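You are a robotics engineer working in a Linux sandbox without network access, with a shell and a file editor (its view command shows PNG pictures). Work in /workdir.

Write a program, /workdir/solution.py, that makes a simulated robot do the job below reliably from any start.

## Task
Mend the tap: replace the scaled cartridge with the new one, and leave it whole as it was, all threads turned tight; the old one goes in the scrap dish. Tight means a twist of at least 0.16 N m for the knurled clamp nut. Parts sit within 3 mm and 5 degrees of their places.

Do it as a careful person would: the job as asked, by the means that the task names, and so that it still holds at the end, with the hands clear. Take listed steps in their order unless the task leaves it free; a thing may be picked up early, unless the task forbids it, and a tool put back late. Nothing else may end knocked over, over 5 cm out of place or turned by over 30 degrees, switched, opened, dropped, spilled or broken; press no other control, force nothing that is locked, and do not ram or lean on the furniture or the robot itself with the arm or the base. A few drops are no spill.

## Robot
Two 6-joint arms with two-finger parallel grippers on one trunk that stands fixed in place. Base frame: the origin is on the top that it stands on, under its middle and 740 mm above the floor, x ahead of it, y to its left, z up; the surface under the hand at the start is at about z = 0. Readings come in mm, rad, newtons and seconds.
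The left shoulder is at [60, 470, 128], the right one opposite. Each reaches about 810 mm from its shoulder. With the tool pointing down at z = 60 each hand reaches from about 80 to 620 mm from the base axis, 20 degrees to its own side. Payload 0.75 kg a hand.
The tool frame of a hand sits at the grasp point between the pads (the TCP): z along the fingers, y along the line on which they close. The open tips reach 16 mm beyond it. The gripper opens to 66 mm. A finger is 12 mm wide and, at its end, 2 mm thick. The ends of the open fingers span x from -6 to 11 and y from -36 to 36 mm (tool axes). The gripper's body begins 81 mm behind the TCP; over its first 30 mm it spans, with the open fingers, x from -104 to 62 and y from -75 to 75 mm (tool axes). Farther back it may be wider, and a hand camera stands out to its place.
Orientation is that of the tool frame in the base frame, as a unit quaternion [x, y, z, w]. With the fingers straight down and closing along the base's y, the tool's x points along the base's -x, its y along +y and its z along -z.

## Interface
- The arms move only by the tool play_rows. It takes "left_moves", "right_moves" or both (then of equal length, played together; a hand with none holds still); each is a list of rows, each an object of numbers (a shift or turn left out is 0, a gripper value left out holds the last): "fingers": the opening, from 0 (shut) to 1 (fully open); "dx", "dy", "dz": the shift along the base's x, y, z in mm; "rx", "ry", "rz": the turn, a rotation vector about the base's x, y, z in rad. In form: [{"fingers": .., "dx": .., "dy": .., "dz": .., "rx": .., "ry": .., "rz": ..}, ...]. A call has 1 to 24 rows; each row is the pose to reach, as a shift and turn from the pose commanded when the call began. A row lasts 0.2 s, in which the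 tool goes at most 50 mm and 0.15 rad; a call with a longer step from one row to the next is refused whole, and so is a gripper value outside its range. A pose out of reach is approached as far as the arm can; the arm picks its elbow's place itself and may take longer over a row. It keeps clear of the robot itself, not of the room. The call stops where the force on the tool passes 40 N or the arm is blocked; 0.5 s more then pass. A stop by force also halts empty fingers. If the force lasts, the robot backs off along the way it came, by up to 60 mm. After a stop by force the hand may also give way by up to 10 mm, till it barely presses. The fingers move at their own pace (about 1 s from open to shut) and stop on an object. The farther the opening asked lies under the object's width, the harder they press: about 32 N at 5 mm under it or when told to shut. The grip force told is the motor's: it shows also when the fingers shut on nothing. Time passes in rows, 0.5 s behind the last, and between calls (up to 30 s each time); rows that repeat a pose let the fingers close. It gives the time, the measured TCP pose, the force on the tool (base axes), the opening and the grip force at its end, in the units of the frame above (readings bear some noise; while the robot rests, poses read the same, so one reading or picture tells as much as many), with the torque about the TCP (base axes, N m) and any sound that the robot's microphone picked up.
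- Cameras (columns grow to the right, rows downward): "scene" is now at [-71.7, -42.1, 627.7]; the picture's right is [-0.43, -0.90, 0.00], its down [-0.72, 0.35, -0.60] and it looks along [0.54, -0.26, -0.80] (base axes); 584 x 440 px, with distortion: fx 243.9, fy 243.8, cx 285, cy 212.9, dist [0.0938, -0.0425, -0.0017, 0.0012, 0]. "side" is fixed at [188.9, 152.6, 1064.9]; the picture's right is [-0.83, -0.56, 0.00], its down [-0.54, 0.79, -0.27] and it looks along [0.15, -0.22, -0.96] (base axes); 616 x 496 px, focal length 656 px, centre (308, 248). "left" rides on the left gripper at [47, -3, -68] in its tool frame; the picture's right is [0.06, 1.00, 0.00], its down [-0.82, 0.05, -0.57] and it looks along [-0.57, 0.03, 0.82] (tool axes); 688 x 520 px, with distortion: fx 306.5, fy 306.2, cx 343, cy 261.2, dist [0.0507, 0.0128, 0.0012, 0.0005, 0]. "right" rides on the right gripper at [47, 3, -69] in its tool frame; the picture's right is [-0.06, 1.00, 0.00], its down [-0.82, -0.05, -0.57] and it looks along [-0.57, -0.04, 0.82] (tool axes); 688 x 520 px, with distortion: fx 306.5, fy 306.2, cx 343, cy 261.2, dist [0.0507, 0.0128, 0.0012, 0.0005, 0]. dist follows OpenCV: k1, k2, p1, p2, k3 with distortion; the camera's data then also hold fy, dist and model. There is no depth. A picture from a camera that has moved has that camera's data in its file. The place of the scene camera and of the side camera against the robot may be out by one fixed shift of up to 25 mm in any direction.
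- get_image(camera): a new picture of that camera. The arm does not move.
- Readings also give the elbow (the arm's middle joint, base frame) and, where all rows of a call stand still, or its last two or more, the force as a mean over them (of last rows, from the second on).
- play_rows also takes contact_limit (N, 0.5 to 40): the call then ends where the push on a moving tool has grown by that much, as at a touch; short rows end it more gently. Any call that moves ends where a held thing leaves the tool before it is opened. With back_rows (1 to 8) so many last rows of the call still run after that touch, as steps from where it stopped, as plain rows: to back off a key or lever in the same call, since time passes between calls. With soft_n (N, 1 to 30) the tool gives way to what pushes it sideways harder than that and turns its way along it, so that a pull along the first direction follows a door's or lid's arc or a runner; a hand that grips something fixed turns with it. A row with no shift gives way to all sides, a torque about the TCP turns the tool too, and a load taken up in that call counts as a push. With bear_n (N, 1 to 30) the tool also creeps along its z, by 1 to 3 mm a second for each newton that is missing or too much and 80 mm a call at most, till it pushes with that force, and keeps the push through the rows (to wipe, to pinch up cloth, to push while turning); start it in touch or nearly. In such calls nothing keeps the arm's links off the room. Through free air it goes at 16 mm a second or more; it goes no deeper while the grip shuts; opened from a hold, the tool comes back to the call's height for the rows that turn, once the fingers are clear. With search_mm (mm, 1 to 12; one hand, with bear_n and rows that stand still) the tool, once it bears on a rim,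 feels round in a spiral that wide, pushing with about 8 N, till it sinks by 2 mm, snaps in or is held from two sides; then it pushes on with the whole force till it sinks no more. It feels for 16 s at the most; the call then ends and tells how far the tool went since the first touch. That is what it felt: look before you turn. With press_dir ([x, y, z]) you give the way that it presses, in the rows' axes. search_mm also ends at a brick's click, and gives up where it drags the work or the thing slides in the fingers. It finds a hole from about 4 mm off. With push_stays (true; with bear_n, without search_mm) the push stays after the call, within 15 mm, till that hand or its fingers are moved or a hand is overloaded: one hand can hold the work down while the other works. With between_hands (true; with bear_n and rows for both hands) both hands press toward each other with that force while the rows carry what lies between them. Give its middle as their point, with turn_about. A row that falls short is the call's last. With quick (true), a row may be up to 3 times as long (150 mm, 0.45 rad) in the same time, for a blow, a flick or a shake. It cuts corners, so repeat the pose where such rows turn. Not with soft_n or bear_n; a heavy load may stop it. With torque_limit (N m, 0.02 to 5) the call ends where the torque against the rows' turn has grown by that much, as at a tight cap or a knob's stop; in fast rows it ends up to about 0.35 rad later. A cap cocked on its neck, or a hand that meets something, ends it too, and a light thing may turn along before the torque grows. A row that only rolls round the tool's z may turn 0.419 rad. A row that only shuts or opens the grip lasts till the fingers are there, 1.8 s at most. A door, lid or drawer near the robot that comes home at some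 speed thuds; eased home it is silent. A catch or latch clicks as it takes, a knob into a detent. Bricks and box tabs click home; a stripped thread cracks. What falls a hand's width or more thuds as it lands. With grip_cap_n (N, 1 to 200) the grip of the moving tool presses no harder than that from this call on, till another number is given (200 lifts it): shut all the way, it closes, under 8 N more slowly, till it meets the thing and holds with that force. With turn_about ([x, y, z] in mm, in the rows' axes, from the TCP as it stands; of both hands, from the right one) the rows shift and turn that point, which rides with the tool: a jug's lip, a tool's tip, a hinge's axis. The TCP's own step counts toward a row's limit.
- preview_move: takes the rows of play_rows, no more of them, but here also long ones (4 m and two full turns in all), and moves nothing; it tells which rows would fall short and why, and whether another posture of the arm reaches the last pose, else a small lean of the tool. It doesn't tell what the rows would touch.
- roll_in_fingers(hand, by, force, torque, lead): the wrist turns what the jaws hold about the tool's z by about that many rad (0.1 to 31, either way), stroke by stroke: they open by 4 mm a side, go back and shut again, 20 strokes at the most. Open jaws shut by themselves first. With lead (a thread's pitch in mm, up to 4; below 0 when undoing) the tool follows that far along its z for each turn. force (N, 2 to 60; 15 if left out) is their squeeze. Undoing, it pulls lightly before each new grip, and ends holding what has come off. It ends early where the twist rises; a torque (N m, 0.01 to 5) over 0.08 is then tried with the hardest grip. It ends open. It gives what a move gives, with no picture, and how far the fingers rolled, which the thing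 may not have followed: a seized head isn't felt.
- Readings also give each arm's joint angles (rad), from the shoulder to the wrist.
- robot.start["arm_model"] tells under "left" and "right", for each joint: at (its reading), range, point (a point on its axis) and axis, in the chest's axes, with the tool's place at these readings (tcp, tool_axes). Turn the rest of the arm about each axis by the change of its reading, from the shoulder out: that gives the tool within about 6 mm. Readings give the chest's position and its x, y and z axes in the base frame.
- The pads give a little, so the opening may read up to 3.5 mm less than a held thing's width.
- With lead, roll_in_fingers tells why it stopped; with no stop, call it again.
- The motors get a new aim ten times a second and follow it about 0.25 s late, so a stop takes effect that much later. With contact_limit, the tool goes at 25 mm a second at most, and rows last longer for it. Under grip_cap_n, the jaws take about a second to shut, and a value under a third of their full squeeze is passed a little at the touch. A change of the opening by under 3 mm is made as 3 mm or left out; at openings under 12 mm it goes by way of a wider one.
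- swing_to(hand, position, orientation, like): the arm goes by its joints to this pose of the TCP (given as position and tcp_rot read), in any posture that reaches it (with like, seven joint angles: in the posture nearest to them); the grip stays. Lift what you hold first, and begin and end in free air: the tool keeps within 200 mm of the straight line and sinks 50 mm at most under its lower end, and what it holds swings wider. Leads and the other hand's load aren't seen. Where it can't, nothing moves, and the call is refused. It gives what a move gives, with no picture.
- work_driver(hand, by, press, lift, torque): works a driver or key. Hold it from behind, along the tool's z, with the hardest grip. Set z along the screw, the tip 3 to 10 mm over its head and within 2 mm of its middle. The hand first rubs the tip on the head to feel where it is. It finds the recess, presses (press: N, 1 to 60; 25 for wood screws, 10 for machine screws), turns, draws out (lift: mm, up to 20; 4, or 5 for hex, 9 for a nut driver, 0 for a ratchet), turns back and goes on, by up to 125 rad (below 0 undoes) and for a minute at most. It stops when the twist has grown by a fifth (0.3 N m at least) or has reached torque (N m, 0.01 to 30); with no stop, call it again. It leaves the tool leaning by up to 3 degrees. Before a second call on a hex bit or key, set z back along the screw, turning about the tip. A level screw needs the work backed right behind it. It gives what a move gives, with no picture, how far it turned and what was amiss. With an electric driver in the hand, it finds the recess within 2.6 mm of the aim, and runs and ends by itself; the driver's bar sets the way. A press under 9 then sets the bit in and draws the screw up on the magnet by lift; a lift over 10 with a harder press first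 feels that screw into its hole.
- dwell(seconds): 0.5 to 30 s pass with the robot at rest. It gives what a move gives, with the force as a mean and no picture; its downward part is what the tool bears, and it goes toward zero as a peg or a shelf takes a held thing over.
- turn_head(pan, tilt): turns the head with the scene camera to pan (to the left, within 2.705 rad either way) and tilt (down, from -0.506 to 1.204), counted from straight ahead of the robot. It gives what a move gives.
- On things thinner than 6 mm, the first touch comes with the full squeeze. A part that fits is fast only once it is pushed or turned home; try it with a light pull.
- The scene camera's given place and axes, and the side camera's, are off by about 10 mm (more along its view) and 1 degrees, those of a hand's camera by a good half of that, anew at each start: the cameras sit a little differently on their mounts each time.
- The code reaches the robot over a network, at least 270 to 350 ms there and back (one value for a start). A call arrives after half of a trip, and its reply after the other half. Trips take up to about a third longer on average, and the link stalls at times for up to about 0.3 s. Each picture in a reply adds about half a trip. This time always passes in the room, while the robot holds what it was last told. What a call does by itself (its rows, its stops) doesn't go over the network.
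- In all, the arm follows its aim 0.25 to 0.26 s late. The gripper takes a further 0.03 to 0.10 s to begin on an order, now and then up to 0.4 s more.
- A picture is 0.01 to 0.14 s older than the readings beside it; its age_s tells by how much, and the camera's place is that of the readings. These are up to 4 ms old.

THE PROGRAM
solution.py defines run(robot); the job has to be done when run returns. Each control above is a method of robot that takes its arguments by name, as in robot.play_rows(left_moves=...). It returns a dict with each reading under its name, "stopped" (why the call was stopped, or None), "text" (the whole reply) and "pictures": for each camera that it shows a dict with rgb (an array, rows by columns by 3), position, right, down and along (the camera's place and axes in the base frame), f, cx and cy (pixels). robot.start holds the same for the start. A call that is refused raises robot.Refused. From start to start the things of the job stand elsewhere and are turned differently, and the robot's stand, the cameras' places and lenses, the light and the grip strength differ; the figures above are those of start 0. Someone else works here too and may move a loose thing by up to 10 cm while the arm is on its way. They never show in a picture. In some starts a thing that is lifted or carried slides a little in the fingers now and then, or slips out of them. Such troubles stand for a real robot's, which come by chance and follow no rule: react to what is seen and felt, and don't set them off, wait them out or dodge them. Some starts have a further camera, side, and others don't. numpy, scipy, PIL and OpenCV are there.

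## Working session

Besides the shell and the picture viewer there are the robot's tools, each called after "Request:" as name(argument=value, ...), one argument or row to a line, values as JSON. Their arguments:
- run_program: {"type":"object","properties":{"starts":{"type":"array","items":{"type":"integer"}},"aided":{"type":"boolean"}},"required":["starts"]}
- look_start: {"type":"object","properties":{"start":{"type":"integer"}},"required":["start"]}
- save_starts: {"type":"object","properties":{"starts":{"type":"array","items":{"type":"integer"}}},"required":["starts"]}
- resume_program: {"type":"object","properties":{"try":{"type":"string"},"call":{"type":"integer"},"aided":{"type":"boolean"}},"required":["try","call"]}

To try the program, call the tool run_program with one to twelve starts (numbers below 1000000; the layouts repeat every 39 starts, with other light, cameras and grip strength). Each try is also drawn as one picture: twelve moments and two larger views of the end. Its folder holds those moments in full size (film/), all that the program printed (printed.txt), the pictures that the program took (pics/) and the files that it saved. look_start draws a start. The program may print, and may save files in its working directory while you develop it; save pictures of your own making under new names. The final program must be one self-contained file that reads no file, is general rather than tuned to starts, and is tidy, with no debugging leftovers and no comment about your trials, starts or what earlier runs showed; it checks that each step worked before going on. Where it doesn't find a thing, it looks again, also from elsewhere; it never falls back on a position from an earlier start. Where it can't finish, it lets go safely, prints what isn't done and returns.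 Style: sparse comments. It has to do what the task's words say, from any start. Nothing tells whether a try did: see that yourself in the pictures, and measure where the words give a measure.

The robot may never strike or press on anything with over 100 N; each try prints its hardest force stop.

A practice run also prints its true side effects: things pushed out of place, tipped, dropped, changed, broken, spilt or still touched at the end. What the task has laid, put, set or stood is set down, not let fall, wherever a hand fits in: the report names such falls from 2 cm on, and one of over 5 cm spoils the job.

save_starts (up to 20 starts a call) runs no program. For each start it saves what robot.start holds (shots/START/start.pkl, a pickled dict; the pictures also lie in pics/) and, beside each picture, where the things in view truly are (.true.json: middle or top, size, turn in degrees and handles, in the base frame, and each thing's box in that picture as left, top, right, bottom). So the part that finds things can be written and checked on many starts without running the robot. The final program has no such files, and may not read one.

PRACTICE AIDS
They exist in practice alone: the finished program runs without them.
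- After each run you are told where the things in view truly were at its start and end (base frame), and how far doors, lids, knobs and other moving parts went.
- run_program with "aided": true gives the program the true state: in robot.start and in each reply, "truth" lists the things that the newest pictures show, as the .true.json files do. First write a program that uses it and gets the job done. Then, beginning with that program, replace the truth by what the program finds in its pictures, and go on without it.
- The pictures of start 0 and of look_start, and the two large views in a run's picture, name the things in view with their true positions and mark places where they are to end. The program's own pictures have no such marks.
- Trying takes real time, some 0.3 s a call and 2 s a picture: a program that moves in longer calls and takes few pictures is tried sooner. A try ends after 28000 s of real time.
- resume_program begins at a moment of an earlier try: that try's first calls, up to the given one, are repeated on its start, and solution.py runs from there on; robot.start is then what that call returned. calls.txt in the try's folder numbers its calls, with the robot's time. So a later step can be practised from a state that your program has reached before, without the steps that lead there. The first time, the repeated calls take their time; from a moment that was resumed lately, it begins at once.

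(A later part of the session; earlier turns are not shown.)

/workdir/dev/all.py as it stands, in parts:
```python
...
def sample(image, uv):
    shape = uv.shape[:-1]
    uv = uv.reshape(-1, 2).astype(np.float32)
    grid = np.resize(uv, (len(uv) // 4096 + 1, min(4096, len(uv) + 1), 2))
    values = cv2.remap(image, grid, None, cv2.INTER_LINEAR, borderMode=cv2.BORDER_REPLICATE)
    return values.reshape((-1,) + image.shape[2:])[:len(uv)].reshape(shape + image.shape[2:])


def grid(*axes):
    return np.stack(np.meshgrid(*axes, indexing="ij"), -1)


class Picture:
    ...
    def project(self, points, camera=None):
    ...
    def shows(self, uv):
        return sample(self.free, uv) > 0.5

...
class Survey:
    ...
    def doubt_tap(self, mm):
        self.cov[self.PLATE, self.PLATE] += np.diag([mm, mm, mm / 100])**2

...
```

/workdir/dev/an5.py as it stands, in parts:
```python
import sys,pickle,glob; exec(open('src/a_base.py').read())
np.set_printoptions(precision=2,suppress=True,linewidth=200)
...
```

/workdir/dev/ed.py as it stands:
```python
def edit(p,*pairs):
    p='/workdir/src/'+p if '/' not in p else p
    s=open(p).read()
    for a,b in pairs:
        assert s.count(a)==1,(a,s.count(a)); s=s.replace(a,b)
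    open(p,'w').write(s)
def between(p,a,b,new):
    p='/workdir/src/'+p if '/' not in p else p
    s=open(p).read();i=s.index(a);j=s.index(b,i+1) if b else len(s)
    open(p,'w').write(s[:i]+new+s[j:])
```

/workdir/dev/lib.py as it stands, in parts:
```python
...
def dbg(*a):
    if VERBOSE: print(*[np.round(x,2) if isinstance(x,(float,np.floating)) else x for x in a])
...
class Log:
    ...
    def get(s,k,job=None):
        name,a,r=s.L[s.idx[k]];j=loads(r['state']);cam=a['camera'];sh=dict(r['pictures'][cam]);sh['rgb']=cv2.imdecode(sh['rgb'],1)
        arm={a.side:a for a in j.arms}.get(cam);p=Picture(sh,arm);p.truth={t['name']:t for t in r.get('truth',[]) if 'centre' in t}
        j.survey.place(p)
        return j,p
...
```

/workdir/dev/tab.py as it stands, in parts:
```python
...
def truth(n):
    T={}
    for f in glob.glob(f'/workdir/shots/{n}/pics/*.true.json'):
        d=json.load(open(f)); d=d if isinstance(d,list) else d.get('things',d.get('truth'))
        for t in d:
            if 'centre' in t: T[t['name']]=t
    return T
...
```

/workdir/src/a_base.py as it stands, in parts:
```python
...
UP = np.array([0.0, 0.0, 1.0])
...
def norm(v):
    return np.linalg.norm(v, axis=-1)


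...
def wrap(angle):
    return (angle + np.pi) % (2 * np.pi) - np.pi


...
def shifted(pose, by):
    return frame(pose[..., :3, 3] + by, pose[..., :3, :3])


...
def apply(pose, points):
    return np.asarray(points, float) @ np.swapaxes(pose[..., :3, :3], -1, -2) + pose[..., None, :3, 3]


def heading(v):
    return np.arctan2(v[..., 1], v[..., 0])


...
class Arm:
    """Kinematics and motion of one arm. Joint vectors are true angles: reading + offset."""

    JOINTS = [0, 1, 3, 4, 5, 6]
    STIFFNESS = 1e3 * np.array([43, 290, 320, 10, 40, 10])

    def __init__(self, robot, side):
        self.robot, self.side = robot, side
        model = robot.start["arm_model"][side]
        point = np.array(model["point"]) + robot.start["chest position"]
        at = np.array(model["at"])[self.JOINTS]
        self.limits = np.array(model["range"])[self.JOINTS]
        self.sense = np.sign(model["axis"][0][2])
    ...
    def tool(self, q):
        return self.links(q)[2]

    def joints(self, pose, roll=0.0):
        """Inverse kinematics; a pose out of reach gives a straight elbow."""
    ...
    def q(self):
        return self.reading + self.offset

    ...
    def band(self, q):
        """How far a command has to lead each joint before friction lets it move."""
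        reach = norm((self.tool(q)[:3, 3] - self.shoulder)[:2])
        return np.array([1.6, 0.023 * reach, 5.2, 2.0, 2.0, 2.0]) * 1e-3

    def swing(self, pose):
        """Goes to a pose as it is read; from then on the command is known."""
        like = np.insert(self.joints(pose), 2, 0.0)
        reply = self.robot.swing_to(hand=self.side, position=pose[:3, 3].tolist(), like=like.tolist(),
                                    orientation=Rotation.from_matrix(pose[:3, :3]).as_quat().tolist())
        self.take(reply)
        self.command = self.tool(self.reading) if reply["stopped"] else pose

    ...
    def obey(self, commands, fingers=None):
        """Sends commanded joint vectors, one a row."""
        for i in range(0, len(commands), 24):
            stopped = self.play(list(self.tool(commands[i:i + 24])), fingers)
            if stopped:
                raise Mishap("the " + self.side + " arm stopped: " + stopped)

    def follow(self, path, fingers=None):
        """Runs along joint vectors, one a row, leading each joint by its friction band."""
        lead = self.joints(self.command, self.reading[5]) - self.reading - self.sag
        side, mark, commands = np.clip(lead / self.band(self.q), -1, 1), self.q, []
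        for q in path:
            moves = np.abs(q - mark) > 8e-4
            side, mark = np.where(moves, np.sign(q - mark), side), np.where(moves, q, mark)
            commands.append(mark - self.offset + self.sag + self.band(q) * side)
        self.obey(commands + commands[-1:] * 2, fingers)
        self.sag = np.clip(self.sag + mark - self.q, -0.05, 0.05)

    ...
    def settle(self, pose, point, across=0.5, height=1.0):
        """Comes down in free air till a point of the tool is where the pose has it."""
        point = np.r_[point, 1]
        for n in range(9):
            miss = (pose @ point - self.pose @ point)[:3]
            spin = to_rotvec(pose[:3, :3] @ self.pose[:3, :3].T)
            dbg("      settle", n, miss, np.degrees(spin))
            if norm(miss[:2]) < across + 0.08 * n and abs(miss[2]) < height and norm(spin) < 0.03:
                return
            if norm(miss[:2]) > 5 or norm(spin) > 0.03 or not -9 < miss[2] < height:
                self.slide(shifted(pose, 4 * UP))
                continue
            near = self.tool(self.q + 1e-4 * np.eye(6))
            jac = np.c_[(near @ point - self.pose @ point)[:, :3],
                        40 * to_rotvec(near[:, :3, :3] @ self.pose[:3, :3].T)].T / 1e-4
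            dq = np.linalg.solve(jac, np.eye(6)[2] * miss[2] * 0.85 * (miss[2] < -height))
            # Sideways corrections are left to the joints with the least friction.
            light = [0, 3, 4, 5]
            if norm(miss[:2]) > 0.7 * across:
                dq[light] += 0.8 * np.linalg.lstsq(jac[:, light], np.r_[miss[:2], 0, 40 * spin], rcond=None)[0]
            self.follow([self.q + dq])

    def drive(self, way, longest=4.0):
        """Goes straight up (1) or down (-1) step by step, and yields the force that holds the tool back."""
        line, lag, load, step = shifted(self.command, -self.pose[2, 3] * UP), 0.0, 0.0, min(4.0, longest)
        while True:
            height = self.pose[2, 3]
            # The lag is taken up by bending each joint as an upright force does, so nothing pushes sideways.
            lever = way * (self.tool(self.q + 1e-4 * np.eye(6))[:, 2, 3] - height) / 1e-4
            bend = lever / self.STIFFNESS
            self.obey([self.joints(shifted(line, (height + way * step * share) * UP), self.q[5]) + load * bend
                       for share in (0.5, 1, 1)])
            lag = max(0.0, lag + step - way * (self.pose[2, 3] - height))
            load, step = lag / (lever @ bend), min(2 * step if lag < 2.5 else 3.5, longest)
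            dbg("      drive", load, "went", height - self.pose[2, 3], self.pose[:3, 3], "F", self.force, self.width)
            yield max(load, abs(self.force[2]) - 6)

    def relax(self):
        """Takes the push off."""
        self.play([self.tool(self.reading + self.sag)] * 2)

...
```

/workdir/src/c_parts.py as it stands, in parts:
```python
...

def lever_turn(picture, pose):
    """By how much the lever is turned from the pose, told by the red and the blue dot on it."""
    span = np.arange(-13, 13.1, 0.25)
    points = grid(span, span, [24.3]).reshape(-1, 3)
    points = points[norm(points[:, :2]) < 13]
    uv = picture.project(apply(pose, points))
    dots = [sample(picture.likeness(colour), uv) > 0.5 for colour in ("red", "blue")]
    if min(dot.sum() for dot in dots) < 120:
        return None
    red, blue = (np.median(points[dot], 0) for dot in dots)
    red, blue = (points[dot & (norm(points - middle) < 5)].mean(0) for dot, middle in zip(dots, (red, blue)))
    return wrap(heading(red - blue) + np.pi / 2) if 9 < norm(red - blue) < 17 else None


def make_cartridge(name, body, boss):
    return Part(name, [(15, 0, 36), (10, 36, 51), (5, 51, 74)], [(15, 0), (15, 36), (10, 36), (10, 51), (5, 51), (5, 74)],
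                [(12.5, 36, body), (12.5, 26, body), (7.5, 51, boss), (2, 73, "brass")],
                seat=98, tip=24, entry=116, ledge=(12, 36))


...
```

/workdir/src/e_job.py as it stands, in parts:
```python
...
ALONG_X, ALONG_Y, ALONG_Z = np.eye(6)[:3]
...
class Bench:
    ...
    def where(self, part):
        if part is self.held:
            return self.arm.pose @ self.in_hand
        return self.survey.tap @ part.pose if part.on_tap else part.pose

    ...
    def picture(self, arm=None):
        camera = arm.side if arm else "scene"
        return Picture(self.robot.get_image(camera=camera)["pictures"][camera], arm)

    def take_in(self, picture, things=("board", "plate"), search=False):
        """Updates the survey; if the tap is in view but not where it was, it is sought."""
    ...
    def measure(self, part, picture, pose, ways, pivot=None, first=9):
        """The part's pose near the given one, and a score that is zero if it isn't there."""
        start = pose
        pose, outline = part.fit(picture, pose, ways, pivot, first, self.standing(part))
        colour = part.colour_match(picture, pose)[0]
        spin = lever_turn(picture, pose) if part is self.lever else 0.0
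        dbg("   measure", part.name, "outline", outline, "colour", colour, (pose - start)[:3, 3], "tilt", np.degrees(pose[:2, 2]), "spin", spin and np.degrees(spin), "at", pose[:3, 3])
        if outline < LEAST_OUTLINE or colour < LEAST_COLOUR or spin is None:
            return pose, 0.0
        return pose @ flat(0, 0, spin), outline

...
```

```bash
cd /workdir && cat runs/019*/printed.txt | sed 's/  */ /g' | cut -c1-150
```

```text
down rows dcmd [ 0. -36.9 114.1 0. -77.2 0. ] dq [ 1.1 -11.6 102.8 0. -71.5 2. ] d [ 2.1 -29.4 -3.6 -0.1 -3.3 3.2] 1.6
down rows dcmd [ 0. -6. 20.2 -0. -14.2 0. ] dq [ 0. -3.9 13.8 0. -12.6 0. ] d [ 2.1 -31.4 2.8 -0.1 -4.9 3.2] 1.5
down rows dcmd [ 0. -5.6 19.5 0. -13.9 0. ] dq [ 0. -2. 17.3 0. -13.6 0. ] d [ 2.1 -35. 5. -0.1 -5.2 3.2] 1.5
down rows dcmd [ 0. -5.3 18.9 -0. -13.6 0. ] dq [ -0. -7.2 21.2 -0. -13.8 0. ] d [ 2.1 -33.2 2.8 -0.1 -5. 3.2] 1.5
down rows dcmd [ 0. -5. 18.3 0. -13.3 0. ] dq [ 0. -3.1 15.4 0. -12.5 0. ] d [ 2.1 -35.1 5.7 -0.1 -5.9 3.2] 1.5
down rows dcmd [ 0. -4.7 17.8 -0. -13.1 0. ] dq [ -0.2 -7.4 24.2 -0.1 -15.5 0. ] d [ 2.2 -32.4 -0.8 0. -3.5 3.2] 1.4
down rows dcmd [ -0. -4.4 17.3 0. -12.9 0. ] dq [ 0.3 -2.8 12.5 0.1 -10.2 0. ] d [ 1.9 -34. 4. -0.1 -6.1 3.2] 1.5
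down rows dcmd [ 0. -4.2 16.8 -0. -12.7 0. ] dq [ -0.2 -3.6 17.1 -0.1 -14.5 0. ] d [ 2.1 -34.6 3.8 -0.1 -4.3 3.2] 1.5
hold rows dcmd [0. 0. 0. 0. 0. 0.] dq [0. 0. 0. 0. 0. 0.] d [ 2.1 -34.6 3.8 -0.1 -4.3 3.2] 1.6
hold rows dcmd [ 0. 0. 0. -0. 0. 0.] dq [0. 0. 0. 0. 0. 0.] d [ 2.1 -34.6 3.8 -0.1 -4.3 3.2] 1.4
wig rows dcmd [ 0. 0. 0. 5. 0. -5.] dq [ 0.9 -0. 0. 0.4 0. 0. ] d [ 1.2 -34.6 3.8 4.6 -4.3 -1.8] 1.5
wig rows dcmd [ 0. 0. 0. -10. 0. 10.] dq [0. 0. 0. 0. 0. 5.] d [ 1.2 -34.6 3.8 -5.4 -4.3 3.2] 1.5
wig rows dcmd [ 0. 0. 0. 10. 0. -10.] dq [ 0.2 -4.4 7.2 5.1 -2.6 -5. ] d [ 1. -30.2 -3.4 -0.5 -1.6 -1.8] 1.5
wig rows dcmd [ 0. 0. 0. -10. 0. 10.] dq [-0.3 -0.2 -0.4 -8.1 -0.2 3. ] d [ 1.3 -30.1 -3. -2.4 -1.4 5.2] 1.5
wig rows dcmd [ 0. 0. 0. 10. 0. -10.] dq [ 0.1 -0.1 -0.1 5. -0. -3. ] d [ 1.2 -29.9 -2.9 2.5 -1.4 -1.8] 1.4
wig rows dcmd [ 0. 0. 0. -10. 0. 10.] dq [0. 0. 0. 0. 0. 5.] d [ 1.2 -29.9 -2.9 -7.5 -1.4 3.2] 1.5
sh rows dcmd [ 0. -20. 0. 5. 0. -5.] dq [ 0.3 -18.4 0.1 -1.9 -0.3 0. ] d [ 0.9 -31.5 -2.9 -0.6 -1.1 -1.8] 1.5
sh rows dcmd [-0. 20. 0. 0. 0. 0.] dq [ 0. 0.5 -1.5 -0. 1.2 0. ] d [ 0.9 -12. -1.4 -0.6 -2.2 -1.8] 1.5
sh rows dcmd [ 0. -20. 0. -0. 0. 0.] dq [-0. -1.7 1.9 0. -0.2 0. ] d [ 0.9 -30.3 -3.3 -0.6 -2. -1.8] 1.5
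sh rows dcmd [-0. 20. 0. 0. 0. 0.] dq [-0.3 0.7 -1.1 -0.2 1.7 0. ] d [ 1.2 -11. -2.3 -0.4 -3.7 -1.8] 1.5
sh rows dcmd [ 0. -20. 0. -0. 0. 0.] dq [ 0. -0.8 1.5 0. -1.2 0. ] d [ 1.2 -30.2 -3.8 -0.4 -2.4 -1.8] 1.4
sh rows dcmd [-0. 20. 0. 0. 0. 0.] dq [ 0. -0. -0. 0. -3. 0.] d [ 1.2 -10.2 -3.8 -0.4 0.6 -1.8] 1.5
el rows dcmd [ 0. -10. 4. -0. -4. 0.] dq [-0. -0.1 8.5 0. -5.4 0. ] d [ 1.2 -20.1 -8.3 -0.4 2. -1.8] 1.5
el rows dcmd [ 0. -0. 4. -0. -4. 0.] dq [ 0.2 0.3 2.1 0.1 -3.1 0. ] d [ 1. -20.4 -6.4 -0.5 1.1 -1.8] 1.4
el rows dcmd [ 0. 0. 4. -0. -4. 0.] dq [ 0.6 0.1 -0.2 -0.6 -0.2 -2. ] d [ 0.4 -20.5 -2.3 0.1 -2.7 0.2] 1.5
el rows dcmd [ 0. -0. 4. -0. -4. 0.] dq [-0.3 -0.9 1.2 -0.2 -3.2 0. ] d [ 0.7 -19.6 0.6 0.2 -3.5 0.2] 1.5
el rows dcmd [ 0. 0. 4. -0. -4. 0.] dq [ 0.7 0.2 7. 0.3 -6.1 0. ] d [ 0.1 -19.8 -2.4 -0.1 -1.4 0.2] 1.5
el rows dcmd [-0. 0. 4. 0. -4. 0.] dq [-0. 0. 9.2 -0. -7.8 2. ] d [ 0.1 -19.8 -7.6 -0.1 2.5 -1.8] 1.5
wr rows dcmd [ 0. -0. 0. -0. 3. 0.] dq [ 0.2 -0.4 0.1 0.1 8.4 0. ] d [ -0.1 -19.4 -7.8 -0.2 -2.9 -1.8] 1.5
wr rows dcmd [ 0. -0. 0. -0. 3. 0.] dq [ 0.2 0. -0. 0.1 -0. 0. ] d [ -0.3 -19.4 -7.8 -0.2 0.1 -1.8] 1.5
wr rows dcmd [ 0. -0. 0. -0. 3. 0.] dq [0. 0. 0. 0. 0. 0.] d [ -0.3 -19.4 -7.8 -0.2 3.1 -1.8] 1.5
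wr rows dcmd [ 0. -0. 0. -0. 3. 0.] dq [ 0. -0.2 1.7 0. -0.1 0. ] d [ -0.3 -19.2 -9.5 -0.2 6.2 -1.8] 1.5
wr rows dcmd [ 0. -0. 0. -0. 3. 0.] dq [ 0. -0.2 0.1 0. 7.2 0. ] d [ -0.3 -19. -9.6 -0.2 2. -1.8] 1.5
wr rows dcmd [ 0. -0. 0. -0. 3. 0.] dq [0. 0. 0. 0. 0. 0.] d [ -0.3 -19. -9.6 -0.2 5. -1.8] 1.5
down swing dcmd [ 0. -36.9 114.1 0. -77.2 0. ] dq [ -0.2 -8.4 94.6 -0.1 -67.8 0. ] d [ -0.5 -37.6 10.2 -0.3 -12.1 -1.8] 1.2
down swing dcmd [ 0. -6. 20.2 -0. -14.2 0. ] dq [ -0.5 -8.5 25.4 -0.2 -16. 0. ] d [ 0.1 -35.1 5.1 -0.1 -10.3 -1.8] 1.1
down swing dcmd [ 0. -5.6 19.5 0. -13.9 0. ] dq [ 0.3 -4.5 14.2 0.1 -9.8 0. ] d [ -0.3 -36.3 10.3 -0.2 -14.3 -1.8] 1.1
down swing dcmd [ 0. -5.3 18.9 -0. -13.6 0. ] dq [ -0. -8. 25.6 0. -18. 0. ] d [ -0.3 -33.6 3.6 -0.2 -9.9 -1.8] 1.1
down swing dcmd [ 0. -5. 18.3 0. -13.3 0. ] dq [ -0. -2.7 14.3 0. -12.3 0. ] d [ -0.3 -36. 7.6 -0.2 -11. -1.8] 1.1
down swing dcmd [ 0. -4.7 17.8 -0. -13.1 0. ] dq [ -0.2 -2.5 14.3 -0.1 -12. 0. ] d [ -0.1 -38.1 11.1 -0.1 -12.2 -1.8] 1.1
down swing dcmd [ -0. -4.4 17.3 0. -12.9 0. ] dq [ 0.2 -8. 23.9 0.1 -13.5 0. ] d [ -0.3 -34.5 4.5 -0.2 -11.6 -1.8] 1.1
down swing dcmd [ 0. -4.2 16.8 -0. -12.7 0. ] dq [ -0. -3.1 16. 0. -14.5 0. ] d [ -0.3 -35.6 5.3 -0.2 -9.7 -1.8] 1.1
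hold swing dcmd [0. 0. 0. 0. 0. 0.] dq [ 0. -0.2 0.3 0. -0.2 0. ] d [ -0.3 -35.4 5.1 -0.2 -9.5 -1.8] 1.1
hold swing dcmd [ 0. 0. 0. -0. 0. 0.] dq [0. 0. 0. 0. 0. 0.] d [ -0.3 -35.4 5.1 -0.2 -9.5 -1.8] 1.1
wig swing dcmd [ 0. 0. 0. 5. 0. -5.] dq [-0.1 -0.3 -0.2 5. -0. -5. ] d [ -0.2 -35.1 5.3 -0.2 -9.4 -1.8] 1.0
wig swing dcmd [ 0. 0. 0. -10. 0. 10.] dq [-0.1 0. 0.3 -8.1 0.2 3. ] d [ -0.1 -35.1 5. -2.1 -9.7 5.2] 1.1
wig swing dcmd [ 0. 0. 0. 10. 0. -10.] dq [-0.3 -0. -0. 4.9 -0. -5. ] d [ 0.2 -35.1 5. 3. -9.7 0.2] 1.1
wig swing dcmd [ 0. 0. 0. -10. 0. 10.] dq [-0.3 -0. 0. -0.1 0. 3. ] d [ 0.5 -35.1 5. -6.9 -9.7 7.2] 1.1
wig swing dcmd [ 0. 0. 0. 10. 0. -10.] dq [-1. -0.1 -0.1 0.4 -0. 0. ] d [ 1.5 -35. 5.1 2.7 -9.7 -2.8] 1.1
wig swing dcmd [ 0. 0. 0. -10. 0. 10.] dq [ 0.7 0.1 -0.2 -8.7 -0.2 5. ] d [ 0.8 -35.1 5.3 1.4 -9.4 2.2] 1.2
sh swing dcmd [ 0. -20. 0. 5. 0. -5.] dq [ 0.5 -24.2 6.8 4.4 -6.5 -5. ] d [ 0.3 -30.9 -1.5 2. -3. 2.2] 1.1
sh swing dcmd [-0. 20. 0. 0. 0. 0.] dq [-0.7 0.4 4.9 1.7 -3.4 0. ] d [ 0.9 -11.3 -6.4 0.3 0.4 2.2] 1.1
sh swing dcmd [ 0. -20. 0. -0. 0. 0.] dq [ 0.3 -0. 1.9 0.2 1.9 0. ] d [ 0.6 -31.3 -8.2 0.2 -1.5 2.2] 1.2
sh swing dcmd [-0. 20. 0. 0. 0. 0.] dq [ 0. 0.4 -1.4 0. 0.4 0. ] d [ 0.6 -11.6 -6.9 0.2 -1.9 2.2] 1.0
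sh swing dcmd [ 0. -20. 0. -0. 0. 0.] dq [-0. -0.4 -0.3 -0. 2.9 0. ] d [ 0.6 -31.2 -6.5 0.2 -4.8 2.2] 1.1
sh swing dcmd [-0. 20. 0. 0. 0. 0.] dq [-0.2 0.4 -1.1 -0.1 -3.3 0. ] d [ 0.7 -11.7 -5.4 0.2 -1.5 2.2] 1.2
el swing dcmd [ 0. -10. 4. -0. -4. 0.] dq [-0. -0.2 0.3 -0. 1.4 0. ] d [ 0.7 -21.5 -1.8 0.2 -6.9 2.2] 1.1
el swing dcmd [ 0. -0. 4. -0. -4. 0.] dq [ 0. -0.2 0.7 0. -3.1 0. ] d [ 0.7 -21.2 1.5 0.2 -7.8 2.2] 1.0
el swing dcmd [ 0. 0. 4. -0. -4. 0.] dq [ 0. 0.4 0.3 0. -1.9 0. ] d [ 0.7 -21.6 5.2 0.2 -9.9 2.2] 1.1
el swing dcmd [ 0. -0. 4. -0. -4. 0.] dq [-0.2 -0.8 4.6 -0.1 -5.8 0. ] d [ 0.9 -20.8 4.6 0.3 -8. 2.2] 1.1
el swing dcmd [ 0. 0. 4. -0. -4. 0.] dq [ 0.3 0.1 3.9 0.2 -3.2 0. ] d [ 0.6 -20.9 4.7 0.2 -8.8 2.2] 1.0
el swing dcmd [-0. 0. 4. 0. -4. 0.] dq [ 0. -0. 2.1 0. -2.9 0. ] d [ 0.6 -20.9 6.6 0.2 -9.9 2.2] 1.1
wr swing dcmd [ 0. -0. 0. -0. 3. 0.] dq [-0. -0.7 10. -0. -5.8 0. ] d [ 0.6 -20.1 -3.4 0.2 -1.1 2.2] 1.1
wr swing dcmd [ 0. -0. 0. -0. 3. 0.] dq [0. 0. 0. 0. 0. 0.] d [ 0.6 -20.1 -3.4 0.2 1.9 2.2] 1.1
wr swing dcmd [ 0. -0. 0. -0. 3. 0.] dq [-0.3 0.5 1.3 -0.2 5.3 0. ] d [ 0.9 -20.6 -4.7 0.3 -0.4 2.2] 1.1
wr swing dcmd [ 0. -0. 0. -0. 3. 0.] dq [0. 0. 0. 0. 0. 0.] d [ 0.9 -20.6 -4.7 0.3 2.6 2.2] 1.0
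wr swing dcmd [ 0. -0. 0. -0. 3. 0.] dq [0.2 0.2 0.4 0.1 9.3 0. ] d [ 0.7 -20.8 -5.2 0.2 -3.7 2.2] 1.1
wr swing dcmd [ 0. -0. 0. -0. 3. 0.] dq [-0. -0.5 0.5 -0. -0.4 0. ] d [ 0.7 -20.4 -5.7 0.2 -0.3 2.2] 1.1
real 86 cpu 1 calls 71 pics 0 t 93
```

```bash
cd /workdir/dev && python3 - <<'EOF'
from ed import *
between('a_base.py','    def drive(self, way, longest=4.0):','    def relax(self):','''    def drive(self, way, longest=4.0):
        """Goes straight up (1) or down (-1) step by step, and yields the force that holds the tool back."""
        line, side = shifted(self.pose, -self.pose[2, 3] * UP), self.sides()
        lag, load, step = 0.0, 0.0, min(4.0, longest)
        while True:
            height = self.pose[2, 3]
            path = self.joints(shifted(line, (height + way * step * np.array([[0], [0.5], [1], [1]])) * UP), self.q[5])
            side = np.where(np.abs(path[2] - path[0]) > 1e-4 * step, np.sign(path[2] - path[0]), side)
            # The lag is taken up by bending each joint as an upright force does, so nothing pushes sideways.
            lever = way * (self.tool(self.q + 1e-4 * np.eye(6))[:, 2, 3] - height) / 1e-4
            bend = lever / self.STIFFNESS
            self.obey(path[1:] - self.offset + self.sag + self.band(self.q) * side + load * bend)
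            lag = max(0.0, lag + step - way * (self.pose[2, 3] - height))
            load, step = lag / (lever @ bend), min(2 * step if lag < 3 else 3.5, longest)
            dbg("      drive", load, "went", height - self.pose[2, 3], self.pose[:3, 3], "F", self.force, self.width)
            yield max(load, abs(self.force[2]) - 6)

''')
edit('a_base.py',('''        lead = self.joints(self.command, self.reading[5]) - self.reading - self.sag
        side, mark, commands = np.clip(lead / self.band(self.q), -1, 1), self.q, []
''','''        side, mark, commands = self.sides(), self.q, []
'''),('''    def swing(self, pose):''','''    def sides(self):
        """Where the command lies within each joint's band, from -1 to 1."""
        return np.clip((self.joints(self.command, self.reading[5]) - self.reading - self.sag) / self.band(self.q), -1, 1)

    def swing(self, pose):'''),
("[43, 290, 320, 10, 40, 10]","[43, 290, 320, 10, 50, 10]"),
("shifted(line, (height + way * step * np.array([[0], [0.5], [1], [1]])) * UP)","shifted(line, np.outer(height + way * step * np.array([0, 0.5, 1, 1]), UP))"))
between('c_parts.py','def lever_turn(picture, pose):','def make_cartridge','''def lever_turn(picture, pose):
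    """By how much the lever is turned from the pose, told by the red and the blue dot on it; else zero."""
    span = np.arange(-16, 16.1, 0.25)
    points = grid(span, span, [24.3])[:, :, 0]
    rgb = sample(picture.rgb, picture.project(apply(pose, points)))
    dots = []
    for channel in (0, 2):
        tint = (rgb[..., channel] - np.delete(rgb, channel, -1).max(-1)) / (rgb.mean(-1) + 25)
        peaks = cv2.GaussianBlur(tint, (0, 0), 5) - cv2.GaussianBlur(tint, (0, 0), 16)
        peaks[norm(points[..., :2]) > 12] = 0
        near = norm(points - points.reshape(-1, 3)[peaks.argmax()]) < 5.5
        low, high = np.percentile(tint[near], (25, 90))
        if high - low < 0.1:
            return 0.0
        dots.append(points[near & (tint > (low + high) / 2)].mean(0))
    return wrap(heading(dots[0] - dots[1]) + np.pi / 2) if 11 < norm(dots[0] - dots[1]) < 15.5 else 0.0


''')
edit('e_job.py',(' or spin is None:',':'),('spin and np.degrees(spin)','np.degrees(spin)'))
EOF
cat > t7.py <<'EOF'
from lib import *
import re
for run in sys.argv[1:]:
    G=Log(run)
    for k in range(1,G.n+1):
        j,p=G.get(k)
        if not p.arm or not j.facing_known or 'tap lever' not in p.truth: continue
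        j.survey.doubt_tap(1);j.take_in(p)
        pose=j.where(j.lever);uv=p.project(pose[:3,3]+24*UP)
        if not p.shows(uv[None])[0] or norm(pose[:3,3]-p.camera[:3,3])>260: continue
        pose,s=j.measure(j.lever,p,pose,[7*ALONG_X,7*ALONG_Y,4*ALONG_Z])
        print(run,k,round(s,2),'yaw',np.degrees(heading(pose[:3,0])).round(1),'true',p.truth['tap lever']['yaw']+180,'again',np.degrees(lever_turn(p,pose)).round(2))
EOF
python3 t7.py 014 018
```

```text
014 7 0.52 yaw 55.5 true 56.0 again -0.06
014 9 0.66 yaw 55.8 true 56.0 again 0.0
014 12 0.57 yaw 55.7 true 56.0 again 0.01
014 14 0.68 yaw 55.6 true 56.0 again 0.04
014 15 0.58 yaw 55.6 true 56.0 again -0.02
014 16 0.63 yaw 55.6 true 56.0 again -0.06
014 18 0.65 yaw 55.5 true 56.0 again -0.1
014 19 0.56 yaw 55.4 true 56.0 again 0.04
014 20 0.52 yaw 54.1 true 55.0 again 0.17
014 21 0.56 yaw -124.5 true 236.0 again -0.01
014 22 0.52 yaw -124.3 true 237.0 again 0.03
018 38 0.53 yaw -124.1 true 237.0 again 0.04
018 39 0.58 yaw -123.3 true 237.0 again 0.01
018 40 0.57 yaw -123.2 true 237.0 again 0.02
018 41 0.57 yaw -122.4 true 237.0 again 0.11
018 42 0.7 yaw 54.4 true 54.0 again 0.2
```

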